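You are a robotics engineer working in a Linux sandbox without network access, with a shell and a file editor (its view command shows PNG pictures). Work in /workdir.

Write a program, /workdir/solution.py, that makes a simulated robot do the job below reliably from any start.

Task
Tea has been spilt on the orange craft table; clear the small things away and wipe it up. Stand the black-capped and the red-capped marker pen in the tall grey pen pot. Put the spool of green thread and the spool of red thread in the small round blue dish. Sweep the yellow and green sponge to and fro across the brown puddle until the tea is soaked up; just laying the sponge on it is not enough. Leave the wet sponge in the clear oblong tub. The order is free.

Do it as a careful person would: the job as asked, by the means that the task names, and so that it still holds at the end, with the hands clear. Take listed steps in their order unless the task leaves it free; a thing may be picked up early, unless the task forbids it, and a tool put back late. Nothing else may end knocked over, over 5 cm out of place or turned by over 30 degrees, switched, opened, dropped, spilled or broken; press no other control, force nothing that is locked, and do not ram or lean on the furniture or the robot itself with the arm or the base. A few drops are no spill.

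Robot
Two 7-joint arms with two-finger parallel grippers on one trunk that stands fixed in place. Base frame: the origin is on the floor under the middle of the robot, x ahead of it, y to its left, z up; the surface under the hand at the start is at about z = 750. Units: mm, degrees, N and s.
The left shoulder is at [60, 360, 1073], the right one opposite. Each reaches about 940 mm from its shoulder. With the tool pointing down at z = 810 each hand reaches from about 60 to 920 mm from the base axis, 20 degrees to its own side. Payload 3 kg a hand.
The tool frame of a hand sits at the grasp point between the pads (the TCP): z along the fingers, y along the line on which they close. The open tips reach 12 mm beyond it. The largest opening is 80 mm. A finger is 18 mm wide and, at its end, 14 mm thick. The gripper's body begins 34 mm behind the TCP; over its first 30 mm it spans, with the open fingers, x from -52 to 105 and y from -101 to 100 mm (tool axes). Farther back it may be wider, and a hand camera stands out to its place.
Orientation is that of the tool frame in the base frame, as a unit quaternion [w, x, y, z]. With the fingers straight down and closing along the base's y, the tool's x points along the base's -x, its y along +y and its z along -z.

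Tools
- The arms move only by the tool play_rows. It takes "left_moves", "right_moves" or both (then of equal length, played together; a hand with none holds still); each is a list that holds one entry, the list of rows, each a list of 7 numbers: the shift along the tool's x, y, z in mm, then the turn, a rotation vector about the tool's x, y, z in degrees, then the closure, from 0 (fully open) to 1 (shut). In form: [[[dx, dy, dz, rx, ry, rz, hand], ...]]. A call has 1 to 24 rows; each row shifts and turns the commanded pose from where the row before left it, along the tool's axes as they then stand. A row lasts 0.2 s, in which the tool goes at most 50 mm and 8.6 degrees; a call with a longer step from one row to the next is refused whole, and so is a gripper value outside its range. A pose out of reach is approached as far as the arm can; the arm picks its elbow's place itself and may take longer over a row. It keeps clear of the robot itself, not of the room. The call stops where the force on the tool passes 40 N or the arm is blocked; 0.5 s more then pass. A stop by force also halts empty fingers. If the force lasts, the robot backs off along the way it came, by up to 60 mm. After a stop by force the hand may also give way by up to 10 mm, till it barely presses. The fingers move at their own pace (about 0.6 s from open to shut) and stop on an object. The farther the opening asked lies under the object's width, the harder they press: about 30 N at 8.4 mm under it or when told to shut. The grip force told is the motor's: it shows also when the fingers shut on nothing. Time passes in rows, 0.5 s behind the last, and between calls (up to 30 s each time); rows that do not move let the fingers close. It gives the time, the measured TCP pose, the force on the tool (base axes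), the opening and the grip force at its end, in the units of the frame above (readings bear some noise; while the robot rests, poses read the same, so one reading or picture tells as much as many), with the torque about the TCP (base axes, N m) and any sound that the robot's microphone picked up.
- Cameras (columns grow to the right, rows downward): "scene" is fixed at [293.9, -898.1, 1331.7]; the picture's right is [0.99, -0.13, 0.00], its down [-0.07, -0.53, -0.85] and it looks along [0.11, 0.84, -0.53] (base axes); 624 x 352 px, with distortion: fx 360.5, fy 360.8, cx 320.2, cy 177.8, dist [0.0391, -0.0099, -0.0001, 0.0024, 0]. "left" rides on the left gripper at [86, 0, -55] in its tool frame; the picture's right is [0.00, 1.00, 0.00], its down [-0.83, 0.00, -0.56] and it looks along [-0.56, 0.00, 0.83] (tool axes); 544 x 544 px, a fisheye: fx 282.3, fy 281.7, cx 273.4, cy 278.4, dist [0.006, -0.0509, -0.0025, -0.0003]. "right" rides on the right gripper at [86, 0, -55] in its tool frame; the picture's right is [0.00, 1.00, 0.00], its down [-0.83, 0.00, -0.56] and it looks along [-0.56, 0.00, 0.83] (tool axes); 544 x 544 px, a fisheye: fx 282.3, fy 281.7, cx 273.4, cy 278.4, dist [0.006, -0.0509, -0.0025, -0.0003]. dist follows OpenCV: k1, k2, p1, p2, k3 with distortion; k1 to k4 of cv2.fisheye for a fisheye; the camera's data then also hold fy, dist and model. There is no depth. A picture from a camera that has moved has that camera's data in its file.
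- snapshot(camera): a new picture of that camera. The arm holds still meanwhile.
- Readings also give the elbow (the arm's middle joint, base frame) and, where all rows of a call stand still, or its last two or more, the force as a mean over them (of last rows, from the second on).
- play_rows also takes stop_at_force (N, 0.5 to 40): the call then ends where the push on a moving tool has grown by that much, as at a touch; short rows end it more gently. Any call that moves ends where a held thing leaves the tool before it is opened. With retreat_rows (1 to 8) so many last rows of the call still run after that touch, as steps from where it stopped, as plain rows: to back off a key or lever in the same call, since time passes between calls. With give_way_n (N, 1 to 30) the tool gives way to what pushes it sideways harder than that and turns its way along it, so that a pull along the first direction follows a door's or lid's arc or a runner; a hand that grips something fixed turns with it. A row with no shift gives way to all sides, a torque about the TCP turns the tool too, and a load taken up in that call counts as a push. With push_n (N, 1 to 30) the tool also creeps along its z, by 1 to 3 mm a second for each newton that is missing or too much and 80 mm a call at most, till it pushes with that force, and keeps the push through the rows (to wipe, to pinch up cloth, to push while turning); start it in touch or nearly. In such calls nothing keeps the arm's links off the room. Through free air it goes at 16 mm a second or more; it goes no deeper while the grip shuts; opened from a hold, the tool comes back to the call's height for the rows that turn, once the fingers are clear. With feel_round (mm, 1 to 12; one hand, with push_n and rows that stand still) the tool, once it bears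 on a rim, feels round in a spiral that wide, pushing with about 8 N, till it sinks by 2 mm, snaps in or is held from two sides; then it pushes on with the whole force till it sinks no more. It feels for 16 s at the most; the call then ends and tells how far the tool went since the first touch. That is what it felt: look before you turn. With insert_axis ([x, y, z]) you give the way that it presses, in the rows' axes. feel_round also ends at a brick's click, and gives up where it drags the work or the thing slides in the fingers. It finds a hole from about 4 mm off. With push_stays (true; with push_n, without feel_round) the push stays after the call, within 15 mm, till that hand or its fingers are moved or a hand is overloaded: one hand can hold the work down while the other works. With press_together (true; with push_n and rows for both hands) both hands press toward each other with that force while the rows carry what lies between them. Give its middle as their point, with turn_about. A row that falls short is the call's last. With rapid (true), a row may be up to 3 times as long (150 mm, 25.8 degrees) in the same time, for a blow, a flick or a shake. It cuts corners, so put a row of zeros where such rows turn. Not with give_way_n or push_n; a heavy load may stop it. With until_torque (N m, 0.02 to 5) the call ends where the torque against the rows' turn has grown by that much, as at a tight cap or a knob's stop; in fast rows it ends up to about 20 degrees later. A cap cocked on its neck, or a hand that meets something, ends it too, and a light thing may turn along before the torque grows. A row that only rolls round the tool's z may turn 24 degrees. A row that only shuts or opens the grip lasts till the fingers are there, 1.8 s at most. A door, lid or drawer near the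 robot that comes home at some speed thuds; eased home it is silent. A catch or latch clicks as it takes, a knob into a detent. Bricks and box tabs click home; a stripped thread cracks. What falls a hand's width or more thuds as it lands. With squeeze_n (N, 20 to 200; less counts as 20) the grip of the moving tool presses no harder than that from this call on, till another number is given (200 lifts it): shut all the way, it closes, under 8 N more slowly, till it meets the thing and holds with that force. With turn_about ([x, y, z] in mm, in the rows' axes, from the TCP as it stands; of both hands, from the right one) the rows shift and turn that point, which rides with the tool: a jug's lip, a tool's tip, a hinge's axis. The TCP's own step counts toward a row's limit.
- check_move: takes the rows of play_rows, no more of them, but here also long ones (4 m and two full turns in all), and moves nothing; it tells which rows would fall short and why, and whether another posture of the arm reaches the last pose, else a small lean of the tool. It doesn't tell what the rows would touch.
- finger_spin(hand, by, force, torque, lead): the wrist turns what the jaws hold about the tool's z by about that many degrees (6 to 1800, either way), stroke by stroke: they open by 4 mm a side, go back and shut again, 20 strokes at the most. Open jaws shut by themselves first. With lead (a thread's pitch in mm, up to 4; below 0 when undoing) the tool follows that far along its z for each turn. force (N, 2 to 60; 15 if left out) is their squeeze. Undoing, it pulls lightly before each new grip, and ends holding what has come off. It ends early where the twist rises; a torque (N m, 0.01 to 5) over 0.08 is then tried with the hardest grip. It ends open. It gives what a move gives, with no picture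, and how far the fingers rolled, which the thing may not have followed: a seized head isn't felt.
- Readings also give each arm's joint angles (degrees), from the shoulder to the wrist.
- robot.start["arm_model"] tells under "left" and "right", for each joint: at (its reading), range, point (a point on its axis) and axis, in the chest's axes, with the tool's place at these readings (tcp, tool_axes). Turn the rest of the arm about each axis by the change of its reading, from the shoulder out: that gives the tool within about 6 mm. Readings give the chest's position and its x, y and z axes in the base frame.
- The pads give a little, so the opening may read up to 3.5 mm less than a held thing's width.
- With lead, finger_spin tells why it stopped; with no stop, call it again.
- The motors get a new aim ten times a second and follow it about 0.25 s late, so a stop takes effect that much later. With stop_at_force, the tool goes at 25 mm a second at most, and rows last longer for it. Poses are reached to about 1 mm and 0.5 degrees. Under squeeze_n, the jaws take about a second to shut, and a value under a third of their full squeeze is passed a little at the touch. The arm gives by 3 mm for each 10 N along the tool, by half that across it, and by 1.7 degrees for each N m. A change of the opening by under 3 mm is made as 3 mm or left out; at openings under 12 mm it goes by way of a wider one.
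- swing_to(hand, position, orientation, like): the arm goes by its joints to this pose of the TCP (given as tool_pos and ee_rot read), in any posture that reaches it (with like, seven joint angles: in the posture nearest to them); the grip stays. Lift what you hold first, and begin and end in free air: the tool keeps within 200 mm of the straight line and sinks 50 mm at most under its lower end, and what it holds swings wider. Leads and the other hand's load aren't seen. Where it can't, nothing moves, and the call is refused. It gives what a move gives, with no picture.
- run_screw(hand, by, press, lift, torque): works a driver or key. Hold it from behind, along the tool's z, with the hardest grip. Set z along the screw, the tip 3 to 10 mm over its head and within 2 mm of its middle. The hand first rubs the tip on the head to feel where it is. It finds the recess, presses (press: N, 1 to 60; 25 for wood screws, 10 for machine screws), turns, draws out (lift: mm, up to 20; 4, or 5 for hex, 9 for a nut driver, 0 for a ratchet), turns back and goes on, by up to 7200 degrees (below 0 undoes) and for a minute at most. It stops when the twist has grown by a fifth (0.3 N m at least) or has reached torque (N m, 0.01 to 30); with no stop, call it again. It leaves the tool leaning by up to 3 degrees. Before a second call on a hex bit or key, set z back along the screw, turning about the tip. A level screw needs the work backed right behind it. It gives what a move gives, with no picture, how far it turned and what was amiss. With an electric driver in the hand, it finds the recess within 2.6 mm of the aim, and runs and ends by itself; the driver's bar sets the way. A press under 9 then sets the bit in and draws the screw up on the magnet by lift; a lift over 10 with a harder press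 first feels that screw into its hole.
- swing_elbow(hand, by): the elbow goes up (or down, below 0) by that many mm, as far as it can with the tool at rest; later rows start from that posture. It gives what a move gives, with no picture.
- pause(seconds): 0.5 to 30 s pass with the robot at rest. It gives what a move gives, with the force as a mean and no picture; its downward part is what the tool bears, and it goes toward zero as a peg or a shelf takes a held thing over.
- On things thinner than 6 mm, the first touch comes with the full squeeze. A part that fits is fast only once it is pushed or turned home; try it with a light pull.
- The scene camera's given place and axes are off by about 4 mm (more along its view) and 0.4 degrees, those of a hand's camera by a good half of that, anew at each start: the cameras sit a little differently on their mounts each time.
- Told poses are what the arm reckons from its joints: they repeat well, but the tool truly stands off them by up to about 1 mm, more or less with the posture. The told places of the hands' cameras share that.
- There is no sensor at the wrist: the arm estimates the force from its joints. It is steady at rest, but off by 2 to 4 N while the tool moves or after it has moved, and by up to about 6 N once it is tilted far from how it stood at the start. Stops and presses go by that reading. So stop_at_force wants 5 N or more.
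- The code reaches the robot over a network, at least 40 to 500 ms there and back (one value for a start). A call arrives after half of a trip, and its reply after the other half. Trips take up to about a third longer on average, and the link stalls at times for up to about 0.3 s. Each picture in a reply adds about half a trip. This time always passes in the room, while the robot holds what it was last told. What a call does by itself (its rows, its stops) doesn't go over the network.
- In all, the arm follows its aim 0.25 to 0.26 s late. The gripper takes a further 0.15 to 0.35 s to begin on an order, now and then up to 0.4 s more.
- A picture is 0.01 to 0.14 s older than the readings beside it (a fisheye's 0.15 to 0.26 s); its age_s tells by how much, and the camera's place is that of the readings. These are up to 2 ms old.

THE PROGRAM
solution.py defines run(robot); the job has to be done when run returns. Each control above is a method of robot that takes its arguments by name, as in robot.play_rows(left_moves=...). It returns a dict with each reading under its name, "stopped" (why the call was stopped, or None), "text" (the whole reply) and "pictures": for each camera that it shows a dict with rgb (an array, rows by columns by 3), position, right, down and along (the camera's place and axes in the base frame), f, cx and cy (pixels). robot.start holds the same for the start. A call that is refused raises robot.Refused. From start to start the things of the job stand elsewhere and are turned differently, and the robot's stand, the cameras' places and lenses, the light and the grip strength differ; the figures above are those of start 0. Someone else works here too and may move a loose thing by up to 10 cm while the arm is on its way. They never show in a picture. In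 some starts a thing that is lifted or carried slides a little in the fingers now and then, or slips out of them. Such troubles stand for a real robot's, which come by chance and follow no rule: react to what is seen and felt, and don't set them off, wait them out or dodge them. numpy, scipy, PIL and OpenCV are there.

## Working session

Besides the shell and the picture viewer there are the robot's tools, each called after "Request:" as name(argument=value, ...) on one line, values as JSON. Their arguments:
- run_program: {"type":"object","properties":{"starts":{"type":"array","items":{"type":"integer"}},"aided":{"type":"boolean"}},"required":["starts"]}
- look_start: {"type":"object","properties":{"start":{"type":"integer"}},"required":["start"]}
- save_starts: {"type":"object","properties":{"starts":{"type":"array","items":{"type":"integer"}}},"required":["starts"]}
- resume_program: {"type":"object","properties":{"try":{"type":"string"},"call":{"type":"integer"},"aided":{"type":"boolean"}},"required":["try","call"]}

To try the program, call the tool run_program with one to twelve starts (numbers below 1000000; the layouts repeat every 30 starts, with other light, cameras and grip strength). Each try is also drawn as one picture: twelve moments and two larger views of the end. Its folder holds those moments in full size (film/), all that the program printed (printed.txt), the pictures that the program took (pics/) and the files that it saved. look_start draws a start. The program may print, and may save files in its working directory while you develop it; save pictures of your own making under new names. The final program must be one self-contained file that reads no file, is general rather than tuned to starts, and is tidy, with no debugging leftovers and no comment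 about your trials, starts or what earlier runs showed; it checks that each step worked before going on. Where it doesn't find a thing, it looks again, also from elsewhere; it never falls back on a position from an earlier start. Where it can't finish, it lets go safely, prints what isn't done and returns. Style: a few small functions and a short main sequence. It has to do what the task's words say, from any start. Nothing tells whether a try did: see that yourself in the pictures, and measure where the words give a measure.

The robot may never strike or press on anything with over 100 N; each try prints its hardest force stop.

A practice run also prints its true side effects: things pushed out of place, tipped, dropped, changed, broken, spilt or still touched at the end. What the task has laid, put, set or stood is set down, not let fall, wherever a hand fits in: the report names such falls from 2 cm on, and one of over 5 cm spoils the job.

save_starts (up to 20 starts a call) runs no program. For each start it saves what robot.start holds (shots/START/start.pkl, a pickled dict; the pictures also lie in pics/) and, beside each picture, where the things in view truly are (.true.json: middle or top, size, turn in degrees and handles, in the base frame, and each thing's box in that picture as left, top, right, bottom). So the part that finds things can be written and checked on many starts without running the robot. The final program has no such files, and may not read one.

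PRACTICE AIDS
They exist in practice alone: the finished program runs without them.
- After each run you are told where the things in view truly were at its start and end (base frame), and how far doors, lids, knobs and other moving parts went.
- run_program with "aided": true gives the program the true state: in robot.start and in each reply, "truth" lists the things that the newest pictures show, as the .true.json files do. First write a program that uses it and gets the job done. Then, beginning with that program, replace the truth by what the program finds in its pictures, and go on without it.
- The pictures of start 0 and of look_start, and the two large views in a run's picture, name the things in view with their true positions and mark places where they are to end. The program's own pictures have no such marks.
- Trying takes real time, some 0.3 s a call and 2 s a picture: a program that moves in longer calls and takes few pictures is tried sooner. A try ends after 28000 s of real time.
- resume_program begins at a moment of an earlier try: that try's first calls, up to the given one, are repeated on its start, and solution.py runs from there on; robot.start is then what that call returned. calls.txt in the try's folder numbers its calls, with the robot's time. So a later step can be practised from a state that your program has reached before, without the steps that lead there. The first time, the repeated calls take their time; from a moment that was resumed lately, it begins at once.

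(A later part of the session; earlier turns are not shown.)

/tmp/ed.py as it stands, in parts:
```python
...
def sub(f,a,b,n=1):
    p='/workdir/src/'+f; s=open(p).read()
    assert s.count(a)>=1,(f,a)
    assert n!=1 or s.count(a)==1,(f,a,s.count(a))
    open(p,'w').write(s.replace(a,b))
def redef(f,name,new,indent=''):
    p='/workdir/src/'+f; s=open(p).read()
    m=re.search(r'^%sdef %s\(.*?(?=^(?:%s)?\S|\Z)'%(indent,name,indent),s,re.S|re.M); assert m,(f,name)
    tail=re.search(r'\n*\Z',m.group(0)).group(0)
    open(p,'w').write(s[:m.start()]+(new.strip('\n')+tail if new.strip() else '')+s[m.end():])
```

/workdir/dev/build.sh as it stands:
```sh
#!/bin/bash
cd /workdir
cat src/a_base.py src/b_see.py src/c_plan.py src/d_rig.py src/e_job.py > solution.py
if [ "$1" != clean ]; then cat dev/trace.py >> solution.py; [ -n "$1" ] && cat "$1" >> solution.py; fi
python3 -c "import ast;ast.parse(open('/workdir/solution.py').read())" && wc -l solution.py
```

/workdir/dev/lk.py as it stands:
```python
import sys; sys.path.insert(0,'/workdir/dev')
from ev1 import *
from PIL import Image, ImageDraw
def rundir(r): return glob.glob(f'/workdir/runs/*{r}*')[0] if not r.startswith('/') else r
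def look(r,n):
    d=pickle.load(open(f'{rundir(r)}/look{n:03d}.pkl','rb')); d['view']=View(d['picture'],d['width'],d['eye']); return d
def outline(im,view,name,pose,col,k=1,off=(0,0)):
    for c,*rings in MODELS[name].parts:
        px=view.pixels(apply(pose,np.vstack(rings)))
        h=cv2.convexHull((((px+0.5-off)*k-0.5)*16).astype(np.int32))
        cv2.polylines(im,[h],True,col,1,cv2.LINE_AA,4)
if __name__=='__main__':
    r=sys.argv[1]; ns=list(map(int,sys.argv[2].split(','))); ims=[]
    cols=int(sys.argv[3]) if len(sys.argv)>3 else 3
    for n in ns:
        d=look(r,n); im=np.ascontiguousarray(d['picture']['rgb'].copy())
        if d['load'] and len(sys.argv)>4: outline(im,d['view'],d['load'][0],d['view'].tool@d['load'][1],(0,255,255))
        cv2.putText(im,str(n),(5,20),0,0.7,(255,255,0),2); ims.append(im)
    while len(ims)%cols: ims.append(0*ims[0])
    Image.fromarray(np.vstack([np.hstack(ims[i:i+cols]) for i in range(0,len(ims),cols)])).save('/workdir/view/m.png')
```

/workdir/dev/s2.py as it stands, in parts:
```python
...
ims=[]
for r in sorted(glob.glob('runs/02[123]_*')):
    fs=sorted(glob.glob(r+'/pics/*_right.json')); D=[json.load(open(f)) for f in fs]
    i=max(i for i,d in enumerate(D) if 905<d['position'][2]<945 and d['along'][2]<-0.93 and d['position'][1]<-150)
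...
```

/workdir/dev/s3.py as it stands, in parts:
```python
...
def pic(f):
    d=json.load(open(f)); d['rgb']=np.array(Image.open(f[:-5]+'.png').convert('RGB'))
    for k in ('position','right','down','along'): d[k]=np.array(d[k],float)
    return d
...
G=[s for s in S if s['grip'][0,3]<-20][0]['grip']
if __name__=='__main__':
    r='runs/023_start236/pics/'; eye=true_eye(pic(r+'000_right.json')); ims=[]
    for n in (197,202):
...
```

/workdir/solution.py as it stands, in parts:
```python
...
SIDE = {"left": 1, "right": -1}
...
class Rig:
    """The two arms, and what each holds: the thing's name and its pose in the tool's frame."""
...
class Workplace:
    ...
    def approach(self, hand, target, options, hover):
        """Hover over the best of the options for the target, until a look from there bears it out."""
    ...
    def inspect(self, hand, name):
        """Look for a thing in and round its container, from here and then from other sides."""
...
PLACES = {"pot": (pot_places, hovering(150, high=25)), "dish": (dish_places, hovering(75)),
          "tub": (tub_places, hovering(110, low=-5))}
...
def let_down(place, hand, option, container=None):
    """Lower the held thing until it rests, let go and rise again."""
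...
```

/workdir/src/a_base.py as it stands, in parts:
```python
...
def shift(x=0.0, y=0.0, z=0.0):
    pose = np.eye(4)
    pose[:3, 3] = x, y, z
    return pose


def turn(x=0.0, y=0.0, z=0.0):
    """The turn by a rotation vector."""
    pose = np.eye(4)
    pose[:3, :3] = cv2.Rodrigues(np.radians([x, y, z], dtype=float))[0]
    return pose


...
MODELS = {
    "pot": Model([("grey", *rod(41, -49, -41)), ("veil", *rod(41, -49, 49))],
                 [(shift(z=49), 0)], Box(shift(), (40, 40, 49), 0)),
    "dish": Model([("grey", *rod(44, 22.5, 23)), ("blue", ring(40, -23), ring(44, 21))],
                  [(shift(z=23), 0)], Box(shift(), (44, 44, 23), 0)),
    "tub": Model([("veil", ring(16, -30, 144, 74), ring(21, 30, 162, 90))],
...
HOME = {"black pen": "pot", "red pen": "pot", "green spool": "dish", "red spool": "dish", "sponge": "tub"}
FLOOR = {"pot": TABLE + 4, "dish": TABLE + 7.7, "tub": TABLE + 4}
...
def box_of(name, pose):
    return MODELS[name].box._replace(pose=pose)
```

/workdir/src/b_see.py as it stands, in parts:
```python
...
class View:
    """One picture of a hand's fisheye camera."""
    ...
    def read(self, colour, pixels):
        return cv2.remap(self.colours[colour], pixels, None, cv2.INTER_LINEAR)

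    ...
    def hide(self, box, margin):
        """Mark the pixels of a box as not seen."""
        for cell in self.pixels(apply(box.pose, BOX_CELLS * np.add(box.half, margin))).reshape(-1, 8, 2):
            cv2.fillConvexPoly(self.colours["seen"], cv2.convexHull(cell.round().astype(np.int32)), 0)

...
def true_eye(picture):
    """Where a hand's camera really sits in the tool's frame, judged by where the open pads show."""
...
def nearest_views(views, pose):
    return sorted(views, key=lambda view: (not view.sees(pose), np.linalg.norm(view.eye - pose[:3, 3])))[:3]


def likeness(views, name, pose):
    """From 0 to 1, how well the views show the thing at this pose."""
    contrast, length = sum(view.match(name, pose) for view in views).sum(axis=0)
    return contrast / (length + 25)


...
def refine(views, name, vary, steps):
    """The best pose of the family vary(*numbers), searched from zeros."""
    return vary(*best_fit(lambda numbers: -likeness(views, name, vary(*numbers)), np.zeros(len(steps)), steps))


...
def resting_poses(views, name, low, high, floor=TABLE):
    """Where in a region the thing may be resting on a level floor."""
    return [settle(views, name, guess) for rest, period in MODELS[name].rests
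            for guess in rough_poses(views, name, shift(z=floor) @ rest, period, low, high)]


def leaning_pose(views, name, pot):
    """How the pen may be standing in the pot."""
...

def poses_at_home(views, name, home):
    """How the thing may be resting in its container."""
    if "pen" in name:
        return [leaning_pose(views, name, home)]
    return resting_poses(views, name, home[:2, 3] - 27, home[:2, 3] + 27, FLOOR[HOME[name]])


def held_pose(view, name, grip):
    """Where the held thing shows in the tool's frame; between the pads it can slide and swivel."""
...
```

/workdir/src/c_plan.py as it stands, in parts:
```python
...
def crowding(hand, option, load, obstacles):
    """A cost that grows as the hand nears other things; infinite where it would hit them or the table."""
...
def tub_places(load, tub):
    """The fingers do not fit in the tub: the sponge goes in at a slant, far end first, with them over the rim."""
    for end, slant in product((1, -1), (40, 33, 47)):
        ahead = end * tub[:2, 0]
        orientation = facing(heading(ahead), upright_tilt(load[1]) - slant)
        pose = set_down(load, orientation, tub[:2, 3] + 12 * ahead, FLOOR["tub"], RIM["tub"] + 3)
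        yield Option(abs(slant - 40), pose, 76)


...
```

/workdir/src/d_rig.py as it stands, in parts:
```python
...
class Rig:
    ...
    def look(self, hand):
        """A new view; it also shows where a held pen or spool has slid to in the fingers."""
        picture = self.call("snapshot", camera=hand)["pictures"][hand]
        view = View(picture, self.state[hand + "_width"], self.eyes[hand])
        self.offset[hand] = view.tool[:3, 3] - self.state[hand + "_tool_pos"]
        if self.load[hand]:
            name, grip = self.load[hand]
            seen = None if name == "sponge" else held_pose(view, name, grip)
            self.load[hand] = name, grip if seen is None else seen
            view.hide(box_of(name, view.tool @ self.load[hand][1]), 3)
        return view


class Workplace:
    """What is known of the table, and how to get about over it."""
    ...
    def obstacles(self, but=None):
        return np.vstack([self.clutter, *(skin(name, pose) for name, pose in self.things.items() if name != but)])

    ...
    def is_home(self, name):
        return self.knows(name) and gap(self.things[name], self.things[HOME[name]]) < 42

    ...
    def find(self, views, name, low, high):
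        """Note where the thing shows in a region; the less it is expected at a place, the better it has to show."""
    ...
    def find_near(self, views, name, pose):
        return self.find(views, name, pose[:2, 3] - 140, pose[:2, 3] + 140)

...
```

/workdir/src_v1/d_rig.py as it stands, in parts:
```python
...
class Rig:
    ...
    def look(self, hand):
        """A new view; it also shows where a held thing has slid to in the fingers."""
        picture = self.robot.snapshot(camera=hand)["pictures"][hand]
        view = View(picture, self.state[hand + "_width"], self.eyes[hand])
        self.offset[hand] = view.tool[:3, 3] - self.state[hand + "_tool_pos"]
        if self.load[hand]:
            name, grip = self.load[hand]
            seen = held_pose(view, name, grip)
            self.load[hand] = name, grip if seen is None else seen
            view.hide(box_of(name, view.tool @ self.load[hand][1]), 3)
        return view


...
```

View /workdir/view/m.png

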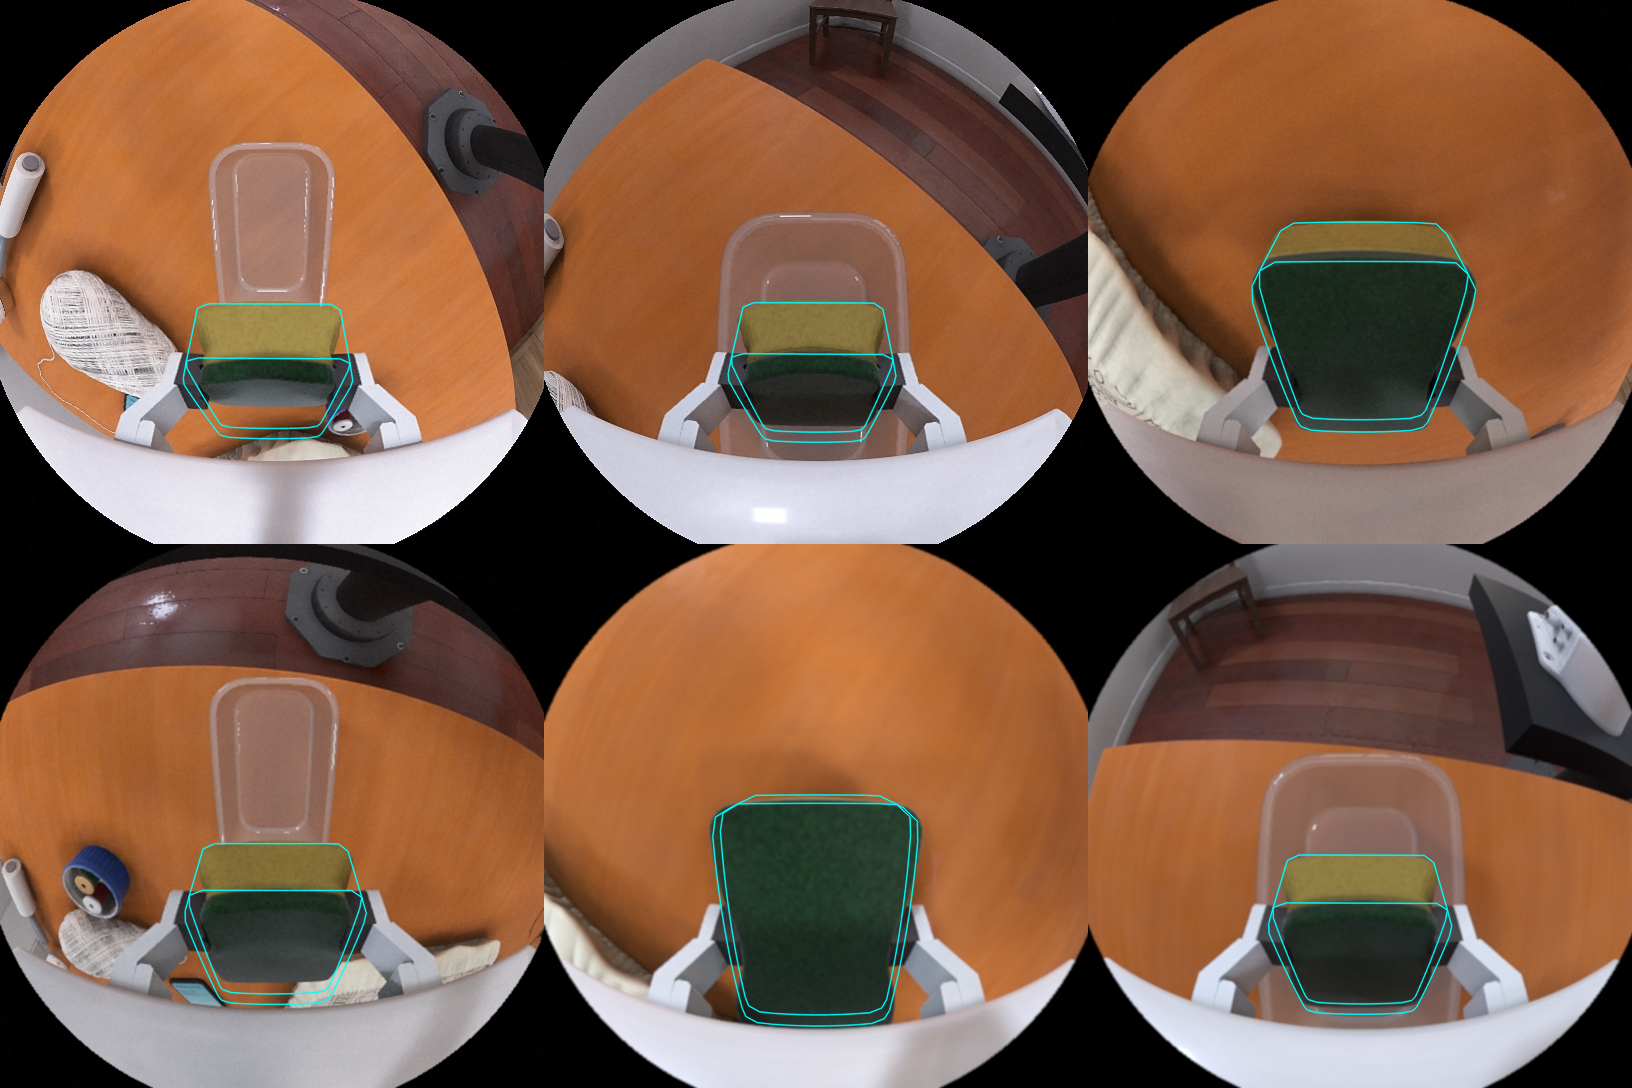

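```bash
cd /workdir; export OMP_NUM_THREADS=1 OPENBLAS_NUM_THREADS=1; python - <<'E'
exec(open('/tmp/ed.py').read())
redef('b_see.py','poses_at_home','''
def propped_pose(views, tub, end):
    """How the sponge may be lying in the tub with one end caught on the wall."""
    def prop(along, across, more):
        slant = turn(y=-25 - more)
        height = FLOOR["tub"] - tub[2, 3] + abs(slant[2, :3]) @ MODELS["sponge"].box.half
        return tub @ turn(z=end) @ shift(18 + along, across, height) @ slant

    return refine(nearest_views(views, tub), "sponge", prop, [4, 2, 6])


def poses_at_home(views, name, home):
    """How the thing may be resting in its container."""
    if "pen" in name:
        return [leaning_pose(views, name, home)]
    propped = [propped_pose(views, home, end) for end in (0, 180) if name == "sponge"]
    return propped + resting_poses(views, name, home[:2, 3] - 27, home[:2, 3] + 27, FLOOR[HOME[name]])
''')
sub('d_rig.py','''        """A new view; it also shows where a held pen or spool has slid to in the fingers."""''','''        """A new view; it also shows where a held thing has slid to in the fingers."""''')
sub('d_rig.py','''            seen = None if name == "sponge" else held_pose(view, name, grip)
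''','''            seen = held_pose(view, name, grip)
''')
sub('c_plan.py','tub[:2, 3] + 12 * ahead','tub[:2, 3] + 16 * ahead')
E
dev/build.sh; cat > dev/s4.py <<'E'
import sys; sys.path.insert(0,'dev')
from s3 import *
for r in ['runs/023_start236']+sorted(glob.glob('runs/02[123]_*'))[::3]:
    fs=sorted(glob.glob(r+'/pics/*_right.json')); D=[json.load(open(f)) for f in fs]
    i=max(i for i,d in enumerate(D) if 905<d['position'][2]<945 and d['along'][2]<-0.93 and d['position'][1]<-150)
    eye=true_eye(pic(fs[0])); v=View(pic(fs[i+1]),76,eye); W=Workplace(None)
    c=v.tool[:2,3]; W.find([v],'tub',c-140,c+140); ok=W.find_near([v],'sponge',W.things['tub'])
    print(r,ok,W.things['tub'][:3,3].round(),ok and (W.things['sponge'][:3,3].round(),W.things['sponge'][:3,2].round(2),W.is_home('sponge')),[round(likeness([v],'sponge',p),2) for p in poses_at_home([v],'sponge',W.things['tub'])])
    # before the release: no sponge may be found in the empty tub
    v=View(pic(fs[i-1]),47,eye); v.hide(box_of('sponge',v.tool@G),3); W.things.pop('sponge',0); print('   empty:',W.find_near([v],'sponge',W.things['tub']))
    load=('sponge',G); W.things.pop('sponge',0)
    print('   ',[(round(o.cost),round(crowding('right',o,load,W.obstacles()))) if crowding('right',o,load,W.obstacles())<1e9 else None for o in tub_places(load,W.things['tub'])])
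E
python dev/s4.py
```

```text
1343 solution.py
runs/023_start236 True [ 677. -447.  780.] (array([ 664., -459.,  792.]), array([0.36, 0.36, 0.86]), np.True_) [np.float64(0.19), np.float64(0.45), np.float64(0.07), np.float64(0.23)]
   empty: False
    [(0, 41), (7, 46), (7, 36), (0, 41), (7, 46), (7, 36)]
runs/021_start210 True [ 412. -432.  780.] (array([ 410., -440.,  772.]), array([0.01, 0.04, 1.  ]), np.True_) [np.float64(0.82), np.float64(0.37), np.float64(0.82), np.float64(0.0)]
   empty: False
    [(0, 41), (7, 46), (7, 36), (0, 41), (7, 46), (7, 36)]
runs/021_start213 True [ 723. -524.  780.] (array([ 717., -518.,  766.]), array([0., 0., 1.]), np.True_) [np.float64(0.73), np.float64(0.73), np.float64(0.77), np.float64(0.0)]
   empty: False
    [(0, 41), (7, 46), (7, 36), (0, 41), (7, 46), (7, 36)]
runs/021_start216 True [ 408. -230.  780.] (array([ 400., -231.,  770.]), array([0., 0., 1.]), np.True_) [np.float64(0.84), np.float64(0.8), np.float64(0.85), np.float64(0.0)]
   empty: False
    [(0, 41), (7, 46), (7, 36), (0, 41), (7, 46), (7, 36)]
runs/021_start219 True [ 725. -565.  780.] (array([ 720., -557.,  766.]), array([0., 0., 1.]), np.True_) [np.float64(0.75), np.float64(0.32), np.float64(0.76), np.float64(0.76), np.float64(0.0)]
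   empty: False
    [(0, 41), (7, 46), (7, 36), (0, 41), (7, 46), (7, 36)]
runs/022_start222 True [ 805. -363.  780.] (array([ 808., -355.,  766.]), array([0., 0., 1.]), np.True_) [np.float64(0.78), np.float64(0.35), np.float64(0.82), np.float64(0.0)]
   empty: False
    [(0, 41), (7, 46), (7, 36), (0, 41), (7, 46), (7, 36)]
runs/022_start225 True [ 655. -641.  780.] (array([ 646., -639.,  766.]), array([0., 0., 1.]), np.True_) [np.float64(0.8), np.float64(0.8), np.float64(0.83), np.float64(0.0)]
   empty: False
    [(0, 41), (7, 46), (7, 36), (0, 41), (7, 46), (7, 36)]
runs/022_start228 True [ 559. -401.  780.] (array([ 556., -407.,  766.]), array([0., 0., 1.]), np.True_) [np.float64(0.78), np.float64(0.78), np.float64(0.79), np.float64(0.0)]
   empty: False
    [(0, 41), (7, 46), (7, 36), (0, 41), (7, 46), (7, 36)]
runs/023_start231 True [ 624. -612.  780.] (array([ 624., -605.,  766.]), array([0., 0., 1.]), np.True_) [np.float64(0.81), np.float64(0.37), np.float64(0.82), np.float64(0.0)]
   empty: False
    [(0, 41), (7, 46), (7, 36), (0, 41), (7, 46), (7, 36)]
runs/023_start234 True [ 495. -525.  780.] (array([ 490., -518.,  766.]), array([0., 0., 1.]), np.True_) [np.float64(0.37), np.float64(0.8), np.float64(0.83), np.float64(0.0)]
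   empty: False
    [(0, 41), (7, 46), (7, 36), (0, 41), (7, 46), (7, 36)]
runs/023_start237 True [ 603. -297.  780.] (array([ 600., -304.,  766.]), array([0., 0., 1.]), np.True_) [np.float64(0.78), np.float64(0.78), np.float64(0.8), np.float64(0.0)]
   empty: False
    [(0, 41), (7, 46), (7, 36), (0, 41), (7, 46), (7, 36)]
```

```bash
cd /workdir; cat > dev/x_tub.py <<'E'
def _run(robot):
    place=Workplace(Rig.__new__(Rig)); rig=place.rig
    rig.robot=robot; rig.state=dict(robot.start); rig.eyes=dict.fromkeys(SIDE,np.array(EYE)); rig.offset=dict.fromkeys(SIDE,np.zeros(3)); rig.opening={'left':80,'right':47}
    rig.load={'left':None,'right':('sponge',np.array(GRIP))}
    place.things['tub']=shift(677,-446,780.5)@turn(z=44)
    places,hover=PLACES['tub']
    let_down(place,'right',place.approach('right','tub',lambda pose:places(rig.load['right'],pose),hover),'tub')
    place.inspect('right','sponge'); print(place.is_home('sponge'))
E
python - <<'E' >> dev/x_tub.py
import sys; sys.path.insert(0,'dev')
from s3 import *
print('EYE=',true_eye(pic('runs/023_start236/pics/000_right.json')).tolist()); print('GRIP=',G.tolist())
E
dev/build.sh dev/x_tub.py; tail -3 solution.py | cut -c1-200
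```

```text
1353 solution.py
    place.inspect('right','sponge'); print(place.is_home('sponge'))
EYE= [90.83835056875961, 2.3715099465607445, -59.0722752206449]
GRIP= [[1.0, 4.2275507449337345e-17, -1.2246467991473532e-16, -32.0], [3.187763413155901e-20, -0.9999999999999999, 1.0833276808638643e-34, 0.0], [-1.2246467991473532e-16, 2.393729948020329e-33, -1.0, 
```

Request:
resume_program(try="023_start236", call=162, aided=true)

```text
start 236: the program ran to its end; ended at 412 s after 14 calls; force stops 0; side effects: none; picture: runs/025_start236/film.png
truly, at the start (base frame, mm): marker pen middle [564.0, 236.0, 759.0], turned -142.0 degrees; pen pot middle [736.0, 601.0, 799.0], turned -90.0 degrees; marker pen middle [566.0, 401.0, 759.0], turned 73.0 degrees; thread spool middle [598.0, -229.0, 771.0], turned 178.0 degrees; dish for yarn ends middle [781.0, -174.0, 773.0], turned -172.0 degrees; thread spool middle [774.0, 16.0, 771.0], turned 124.0 degrees; sponge middle [579.0, -67.0, 766.0]; plastic tub middle [677.0, -446.0, 780.0], turned 44.0 degrees
truly, at the end (base frame, mm): marker pen middle [735.0, 588.0, 818.0], turned -91.0 degrees; pen pot middle [736.0, 601.0, 799.0], turned -90.0 degrees; marker pen middle [710.0, 600.0, 821.0], turned -55.0 degrees; thread spool middle [764.0, -174.0, 779.0], turned -180.0 degrees; dish for yarn ends middle [781.0, -174.0, 773.0], turned -172.0 degrees; thread spool middle [801.0, -186.0, 779.0], turned 122.0 degrees; sponge middle [672.0, -451.0, 770.0]; plastic tub middle [677.0, -446.0, 780.0], turned 44.0 degrees; yarn skein middle [895.0, -505.0, 798.0], turned 90.0 degrees; lint roller middle [900.0, -725.0, 776.0], turned 174.0 degrees
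True
calls 14 pictures 5 cpu 3
```

```bash
cd /workdir && cat dev/build.sh && dev/build.sh clean && wc -l solution.py && awk 'length>120' solution.py | wc -l && cat solution.py | sed -n 1,420p
```

```text
#!/bin/bash
cd /workdir
cat src/a_base.py src/b_see.py src/c_plan.py src/d_rig.py src/e_job.py > solution.py
if [ "$1" != clean ]; then cat dev/trace.py >> solution.py; [ -n "$1" ] && cat "$1" >> solution.py; fi
python3 -c "import ast;ast.parse(open('/workdir/solution.py').read())" && wc -l solution.py
1251 solution.py
1251 solution.py
0
"""Clear the pens and spools off the craft table, wipe up the tea and leave the sponge in the tub.

Units are mm, degrees and N; poses are 4x4 matrices in the robot's base frame.
"""
from collections import namedtuple
from contextlib import suppress
from itertools import groupby, islice, product

import cv2
import numpy as np
from scipy.optimize import minimize
from scipy.spatial import KDTree
from scipy.spatial.transform import Rotation

TABLE = 750.0
SIDE = {"left": 1, "right": -1}
OTHER = {"left": "right", "right": "left"}
UP = np.array([0.0, 0.0, 1.0])
NOTHING = np.zeros((0, 3))


class Setback(Exception):
    """A step did not work; the table has to be looked at again."""


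class OutOfReach(Setback):
    """The hand has no free way to do the step."""


# ---------------------------------------------------------------- geometry

def shift(x=0.0, y=0.0, z=0.0):
    pose = np.eye(4)
    pose[:3, 3] = x, y, z
    return pose


def turn(x=0.0, y=0.0, z=0.0):
    """The turn by a rotation vector."""
    pose = np.eye(4)
    pose[:3, :3] = cv2.Rodrigues(np.radians([x, y, z], dtype=float))[0]
    return pose


def turned(pose, rotation):
    """The pose turned where it is, about the base's axes."""
    result = rotation @ pose
    result[:3, 3] = pose[:3, 3]
    return result


def raised(pose, height):
    return shift(z=max(height - pose[2, 3], 0)) @ pose


def facing(yaw, tilt=0.0):
    """A tool that points down with its camera behind it, then is tilted forward (which lowers the camera)."""
    return turn(z=yaw) @ turn(y=180 - tilt)


def apply(pose, points):
    return points @ pose[:3, :3].T + pose[:3, 3]


def unit(vectors):
    return vectors / (np.linalg.norm(vectors, axis=-1, keepdims=True) + 1e-9)


def heading(vector):
    return np.degrees(np.arctan2(vector[1], vector[0]))


def gap(a, b):
    """The level distance between two poses."""
    return np.linalg.norm(a[:2, 3] - b[:2, 3])


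def angle_between(a, b):
    return np.degrees(np.arccos(np.clip((np.sum(a[:3, :3] * b[:3, :3]) - 1) / 2, -1, 1)))


def ramp(value, zero, one):
    return np.clip((value - zero) / (one - zero), 0, 1)


def level_grid(low, high, step):
    return np.dstack(np.meshgrid(np.arange(low[0], high[0], step), np.arange(low[1], high[1], step), indexing="ij"))


def at_level(points, z):
    return np.concatenate([points, np.full((*points.shape[:-1], 1), z)], axis=-1)


def rim_points(polygon, count):
    """Evenly spaced points along a polygon, the outward normals there, and their spacing."""
    closed = np.vstack([polygon, polygon[:1]])
    edges = np.diff(closed, axis=0)
    run = np.r_[0, np.cumsum(np.linalg.norm(edges, axis=1))]
    at = np.arange(count) * run[-1] / count
    points = np.c_[np.interp(at, run, closed[:, 0]), np.interp(at, run, closed[:, 1])]
    along = unit(edges[np.searchsorted(run[:-1], at, side="right") - 1])
    return points, np.c_[along[:, 1], -along[:, 0]], run[-1] / count


def within(polygon, points):
    edges = np.roll(polygon, -1, axis=0) - polygon
    normals = np.c_[edges[:, 1], -edges[:, 0]]
    return np.all(points @ normals.T <= np.sum(polygon * normals, axis=1), axis=-1)


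def ring(radius, z, length=0.0, width=0.0):
    """A level circle or, with a length and a width, a rectangle with corners of that radius."""
    angle = np.radians(np.arange(3.75, 360, 7.5))
    circle = np.c_[np.cos(angle), np.sin(angle)]
    polygon = radius * circle + np.sign(circle) * np.maximum(np.array([length, width]) / 2 - radius, 0)
    return at_level(rim_points(polygon, 48)[0], z)


def rod(radius, low, high):
    return ring(radius, low), ring(radius, high)


# ---------------------------------------------------------------- the things and the hand

# parts: convex bodies, each a colour and two rings of points, the most telling one first;
# rests: how the thing can lie on a level floor, each with the turn about the vertical after which it looks the same;
# box: what it takes up in the hand.
Model = namedtuple("Model", "parts rests box")
Box = namedtuple("Box", "pose half rounding")
LYING = turn(y=90)


def pen_model(cap):
    parts = [(cap, *rod(9, 20, 66.5)), ("white", *rod(8.5, -59.5, 20)), (cap, *rod(7.5, -67, -59.5))]
    return Model(parts, [(shift(z=9) @ LYING, 360)], Box(shift(), (9, 9, 67.5), 8))


def spool_model(thread, flange):
    parts = [(thread, *rod(12, -18, 18)), (flange, *rod(14, 18, 21.5)), (flange, *rod(14, -21.5, -18))]
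    return Model(parts, [(shift(z=21.5), 0), (shift(z=14) @ LYING, 180)], Box(shift(), (14, 14, 21.5), 11))


MODELS = {
    "pot": Model([("grey", *rod(41, -49, -41)), ("veil", *rod(41, -49, 49))],
                 [(shift(z=49), 0)], Box(shift(), (40, 40, 49), 0)),
    "dish": Model([("grey", *rod(44, 22.5, 23)), ("blue", ring(40, -23), ring(44, 21))],
                  [(shift(z=23), 0)], Box(shift(), (44, 44, 23), 0)),
    "tub": Model([("veil", ring(16, -30, 144, 74), ring(21, 30, 162, 90))],
                 [(shift(z=30.5), 180)], Box(shift(), (81, 45, 30.5), 0)),
    "black pen": pen_model("black"),
    "red pen": pen_model("red"),
    "green spool": spool_model("green", "tan"),
    "red spool": spool_model("red", "white"),
    "sponge": Model([("green", ring(7, 9, 93, 61), ring(7, 16, 93, 61)),
                     ("yellow", ring(7, -16, 93, 61), ring(7, 9, 93, 61))],
                    [(shift(z=16), 180), (shift(z=16) @ turn(x=180), 180)], Box(shift(), (47, 31, 16), 5)),
}
HOME = {"black pen": "pot", "red pen": "pot", "green spool": "dish", "red spool": "dish", "sponge": "tub"}
FLOOR = {"pot": TABLE + 4, "dish": TABLE + 7.7, "tub": TABLE + 4}
RIM = {"pot": TABLE + 98, "dish": TABLE + 46, "tub": TABLE + 61}


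def hand_boxes(opening):
    """The fingers, the gripper's body, its camera and the flange, in the tool's frame."""
    boxes = []
    for side in (1, -1):
        boxes += [Box(shift(0, side * (opening / 2 + 7), 4), (9, 7, 8), 1),
                  Box(shift(0, side * (opening / 2 + 14), -11) @ turn(x=side * 33), (9.5, 5.5, 12), 1),
                  Box(shift(0, side * (opening / 2 + 18), -28), (10.5, 8.5, 7), 1)]
    return boxes + [Box(shift(0, 0, -68), (27, 101, 34), 10),
                    Box(shift(-38, 0, -63), (14, 21, 19), 1),
                    Box(shift(94, 0, -64) @ turn(y=-34), (16, 16, 16), 1),
                    Box(shift(55, 0, -80) @ turn(y=-22), (32, 7, 7), 3),
                    Box(shift(0, 0, -185), (48, 48, 85), 40)]


def box_of(name, pose):
    return MODELS[name].box._replace(pose=pose)


# ---------------------------------------------------------------- seeing

CAMERA_MOUNT = shift(85.5, 0, -54.5) @ turn(y=-34.25) @ turn(z=90)
PAD_CORNER = np.array([9, 49.1, -4.3])
PROBES = np.array([-3.5, -2.0, -0.8, 0.8, 2.0, 3.5])
ACROSS = -np.sign(PROBES) / 3
BOX_CELLS = np.array([np.add(cell, corner) / 2 - 1 for cell in product(range(4), repeat=3)
                      for corner in product(range(2), repeat=3)])


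def colour_maps(rgb):
    """How much each pixel has of each colour, from 0 to 1, judged against the table's own orange."""
    light = np.log(cv2.GaussianBlur(rgb.astype(np.float32), (0, 0), 0.7) + 4)
    sample = light[20:340:3, ::3].reshape(-1, 3)
    red_green, green_blue = sample[:, 0] - sample[:, 1], sample[:, 1] - sample[:, 2]
    orange = (abs(red_green - 0.55) < 0.2) & (green_blue > 0.45) & (sample[:, 0] > 4.2)
    table = np.median(sample[orange], axis=0) if orange.sum() > 200 else np.log([187, 111, 59])
    r, g, b = np.moveaxis(light - table.astype(np.float32), 2, 0)
    rg, gb = r - g, g - b
    pale = -(rg + gb) / 1.2
    neutral = ramp(abs(gb - rg + 0.15), 0.42, 0.24) * ramp(pale, 1.45, 1.25)
    return {
        "table": ramp(np.hypot(rg - 0.04, gb - 0.06), 0.32, 0.2) * ramp(r, -1.3, -1.0),
        "white": neutral * ramp(pale, 0.5, 0.8) * ramp(g, -0.25, 0.05),
        "grey": neutral * ramp(pale, 0.6, 0.9) * ramp(r, -1.3, -0.9),
        "veil": neutral * ramp(pale, 0.12, 0.45) * ramp(r, -1.1, -0.75),
        "black": neutral * ramp(pale - r / 2, 0.6, 0.95) * ramp(r, -0.5, -0.9),
        "tan": ramp(np.hypot(rg + 0.31, gb + 0.33), 0.3, 0.14) * ramp(g, -0.2, 0.1) * ramp(gb - rg, -0.2, -0.1),
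        "red": ramp(rg - gb, 0.4, 0.8) * ramp(rg, -0.1, 0.1),
        "green": ramp(gb - rg, 0.2, 0.5) * ramp(-rg - r / 4, 0.55, 0.8),
        "yellow": ramp(np.hypot(rg + 0.32, gb), 0.24, 0.13),
        "blue": ramp(-gb, 0.72, 0.92),
        "shade": np.dstack([r, g, b]),
    }


class View:
    """One picture of a hand's fisheye camera."""

    def __init__(self, picture, opening, eye_in_tool):
        self.picture = picture
        self.axes = np.array([picture["right"], picture["down"], picture["along"]])
        camera = shift(*picture["position"])
        camera[:3, :3] = Rotation.from_matrix(self.axes.T).as_matrix()
        self.tool = camera @ np.linalg.inv(CAMERA_MOUNT)
        self.eye = apply(self.tool, eye_in_tool)
        self.colours = colour_maps(picture["rgb"])
        rows, columns = np.indices(picture["rgb"].shape[:2])
        off_centre = np.hypot(columns - picture["cx"], rows - picture["cy"])
        self.colours["seen"] = (off_centre < picture["f"]).astype(np.float32)
        for box in hand_boxes(opening)[:7]:
            self.hide(box._replace(pose=self.tool @ box.pose), 2)

    def pixels(self, points):
        x, y, z = np.moveaxis((points - self.eye) @ self.axes.T, -1, 0)
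        radius = np.hypot(x, y) + 1e-9
        angle = np.minimum(np.arctan2(radius, z), 1.35)
        scale = angle * np.polyval([*self.picture["dist"][::-1], 1], angle ** 2) / radius
        return np.stack([x * scale * self.picture["f"] + self.picture["cx"],
                         y * scale * self.picture["fy"] + self.picture["cy"]], axis=-1).astype(np.float32)

    def read(self, colour, pixels):
        return cv2.remap(self.colours[colour], pixels, None, cv2.INTER_LINEAR)

    def sees(self, pose):
        return self.read("seen", self.pixels(pose[None, None, :3, 3]))[0, 0] > 0.5

    def hide(self, box, margin):
        """Mark the pixels of a box as not seen."""
        for cell in self.pixels(apply(box.pose, BOX_CELLS * np.add(box.half, margin))).reshape(-1, 8, 2):
            cv2.fillConvexPoly(self.colours["seen"], cv2.convexHull(cell.round().astype(np.int32)), 0)

    def match(self, name, pose):
        """For each part of a thing: the contrast of its colour summed along its outline, and that outline's length."""
        distance = np.linalg.norm(pose[:3, 3] - self.eye)
        ahead = (pose[:3, 3] - self.eye) / distance
        right = unit(np.cross(self.axes[1], ahead))
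        plane = np.array([right, np.cross(ahead, right)])
        parts = [(colour, apply(pose, np.vstack(rings)) - self.eye) for colour, *rings in MODELS[name].parts]
        result, in_front = np.zeros((len(parts), 2)), []
        for i in np.argsort([np.linalg.norm(rays.mean(axis=0)) for _, rays in parts]):
            colour, rays = parts[i]
            cast = rays @ plane.T * (distance / np.maximum(rays @ ahead, 5))[:, None]
            outline = cv2.convexHull(cast.astype(np.float32))[:, 0].astype(float)
            rim, normals, spacing = rim_points(outline, 80)
            probes = rim[:, None] + normals[:, None] * np.clip(distance / 200, 0.6, 2) * PROBES[:, None]
            pixels = self.pixels(pose[:3, 3] + probes @ plane)
            usable = self.read("seen", pixels).min(axis=1) * spacing
            for cover in in_front:
                usable = usable * ~within(cover, probes[:, 0])
            amount, shade = self.read(colour, pixels), self.read("shade", pixels)
            unrest = np.linalg.norm(np.diff(shade, axis=1), axis=2).sum(axis=1)
            edge = np.linalg.norm(ACROSS @ shade, axis=1) / (unrest + 0.15)
            contrast = np.maximum(amount @ ACROSS, (colour != "veil") * amount[:, :2].mean(axis=1) * edge)
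            result[i] = contrast @ usable, usable.sum()
            if colour != "veil":
                in_front.append(outline)
        return result


def pad_corner(view, side):
    """Where the corner between a black pad and its grey finger shows on the plane of the finger's near side."""
    grid = level_grid((30, -24), (60, 17), 0.2) * (side, 1)
    points = np.dstack([np.full(grid.shape[:2], PAD_CORNER[0]), grid])
    light = cv2.remap(view.picture["rgb"][..., 1], view.pixels(apply(view.tool, points)), None, cv2.INTER_CUBIC)
    y, z = np.moveaxis(level_grid((-13, -13), (13.1, 13.1), 0.2), 2, 0)
    on_side, on_slope = (z > 2) & (z < 12), (y + z < -2) & (y + z > -13)
    across = np.where(on_side, y, np.where(on_slope, (y - z) / np.sqrt(2), 99))
    score = cv2.filter2D(light.astype(np.float32), -1, (across * np.exp(-across ** 2 / 1.2)).astype(np.float32))
    return points[np.unravel_index(score.argmax(), score.shape)]


def true_eye(picture):
    """Where a hand's camera really sits in the tool's frame, judged by where the open pads show."""
    nominal = CAMERA_MOUNT[:3, 3]
    view = View(picture, 80, nominal)
    weight, target = 0, 0
    for side in (1, -1):
        ray = unit(pad_corner(view, side) - nominal)
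        off_ray = np.eye(3) - np.outer(ray, ray)
        weight, target = weight + off_ray, target + off_ray @ (PAD_CORNER * (1, side, 1))
    eye = np.linalg.solve(weight, target)
    return eye if np.linalg.norm(eye - nominal) < 12 else nominal


def nearest_views(views, pose):
    return sorted(views, key=lambda view: (not view.sees(pose), np.linalg.norm(view.eye - pose[:3, 3])))[:3]


def likeness(views, name, pose):
    """From 0 to 1, how well the views show the thing at this pose."""
    contrast, length = sum(view.match(name, pose) for view in views).sum(axis=0)
    return contrast / (length + 25)


def is_shown(views, name, pose, least, telling=-np.inf):
    """Whether the thing shows at this pose with each colour in its place, and with that much of its telling part."""
    found = sum(view.match(name, pose) for view in nearest_views(views, pose))
    colours = np.array([part[0] for part in MODELS[name].parts])
    contrast, length = np.array([found[colours == colour].sum(axis=0) for colour in set(colours)]).T
    each_shows = all(contrast > least / 2 * length - 8)
    return each_shows and found[0, 0] > telling and contrast.sum() > least * (length.sum() + 25)


def best_fit(misfit, guess, steps):
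    """The numbers with the least misfit, searched from the guess by the given steps."""
    simplex = guess + np.vstack([np.zeros(len(steps)), np.diag(steps)])
    options = {"initial_simplex": simplex, "xatol": 0.2, "fatol": 1e-3, "maxfev": 50 * len(steps)}
    return minimize(misfit, simplex[0], method="Nelder-Mead", options=options).x


def refine(views, name, vary, steps):
    """The best pose of the family vary(*numbers), searched from zeros."""
    return vary(*best_fit(lambda numbers: -likeness(views, name, vary(*numbers)), np.zeros(len(steps)), steps))


def plan_views(views, colour, grid, level):
    """For each view, the colour on a level grid and how well each place is seen."""
    points = at_level(grid, level)
    values, weights = [], []
    for view in views:
        pixels = view.pixels(points)
        values.append(view.read(colour, pixels))
        weights.append(view.read("seen", pixels) * (300 / np.linalg.norm(points - view.eye, axis=2)) ** 3)
    return np.array(values), np.array(weights)


def plan_map(views, colour, grid, level):
    values, weights = plan_views(views, colour, grid, level)
    return ((values * weights).sum(axis=0) / (weights.sum(axis=0) + 1e-3)).astype(np.float32)


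def depth_in(mask, step):
    """How far inside the mask each cell lies."""
    return cv2.distanceTransform(mask.astype(np.uint8), cv2.DIST_L2, 5).clip(max=1e4) * step


def stencil(points, step):
    """A filter that answers to the points' footprint against its surroundings."""
    reach = int(np.linalg.norm(points[:, :2], axis=1).max() / step) + 8
    inside = np.zeros((2 * reach + 1, 2 * reach + 1), np.uint8)
    corners = np.round((points[:, 1::-1] / step + reach) * 16).astype(np.int32)
    cv2.fillConvexPoly(inside, cv2.convexHull(corners), 1, shift=4)
    around = abs(depth_in(inside == 0, step) - 12) < 6
    return (inside / inside.sum() - around / around.sum()).astype(np.float32)


def rough_poses(views, name, rest, period, low, high):
    """The three places in a level region where the thing's colours fit best."""
    step = 3.0
    grid = level_grid(np.subtract(low, 100), np.add(high, 100), step)
    parts = [(colour, apply(rest, np.vstack(rings))) for colour, *rings in MODELS[name].parts[:2]]
    maps = [plan_map(views, colour, grid, points[:, 2].max() - 5 if colour == "veil" else points[:, 2].mean())
            for colour, points in parts]
    yaws = np.arange(0, max(period, 1), 10)
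    scores = np.array([sum(np.sqrt(cv2.filter2D(plan, -1, stencil(apply(turn(z=yaw), points), step)).clip(0))
                           for plan, (_, points) in zip(maps, parts)) for yaw in yaws])
    score = np.where(np.all((grid >= low) & (grid <= high), axis=2), scores.max(axis=0), -1)
    for _ in range(3):
        cell = np.unravel_index(score.argmax(), score.shape)
        if score[cell] > 0.35:
            yield shift(*grid[cell]) @ turn(z=yaws[scores[:, cell[0], cell[1]].argmax()]) @ rest
        score[np.linalg.norm(grid - grid[cell], axis=2) < max(MODELS[name].box.half)] = -1


def settle(views, name, guess):
    """The guess slid and turned on its floor to where it fits best."""
    return refine(nearest_views(views, guess), name,
                  lambda x, y, yaw: shift(x, y) @ turned(guess, turn(z=yaw)), [3, 3, 4])


def resting_poses(views, name, low, high, floor=TABLE):
    """Where in a region the thing may be resting on a level floor."""
    return [settle(views, name, guess) for rest, period in MODELS[name].rests
            for guess in rough_poses(views, name, shift(z=floor) @ rest, period, low, high)]


def leaning_pose(views, name, pot):
    """How the pen may be standing in the pot."""
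    def lean(foot, top, flip):
        axis = unit(np.r_[top - foot, 90])
        tip = unit(np.cross(UP, axis)) * np.degrees(np.arccos(axis[2]))
        return shift(*(pot[:2, 3] + foot), FLOOR["pot"] + 4) @ turn(*tip) @ shift(z=67.5) @ turn(x=flip)

    views = nearest_views(views, pot)
    wall = ring(27, 0)[::2, :2]
    guesses = [(wall[i], wall[(i + across) % 24], flip)
               for i, across, flip in product(range(24), (0, 4, 8, 10, 11, 12, 13, 14, 16, 20), (0, 180))]
    foot, top, flip = max(guesses, key=lambda guess: likeness(views, name, lean(*guess)))
    return refine(views, name, lambda a, b, c, d: lean(foot + (a, b), top + (c, d), flip), [3, 3, 3, 3])


def propped_pose(views, tub, end):
    """How the sponge may be lying in the tub with one end caught on the wall."""
    def prop(along, across, more):
        slant = turn(y=-25 - more)
        height = FLOOR["tub"] - tub[2, 3] + abs(slant[2, :3]) @ MODELS["sponge"].box.half
        return tub @ turn(z=end) @ shift(18 + along, across, height) @ slant

    return refine(nearest_views(views, tub), "sponge", prop, [4, 2, 6])
```

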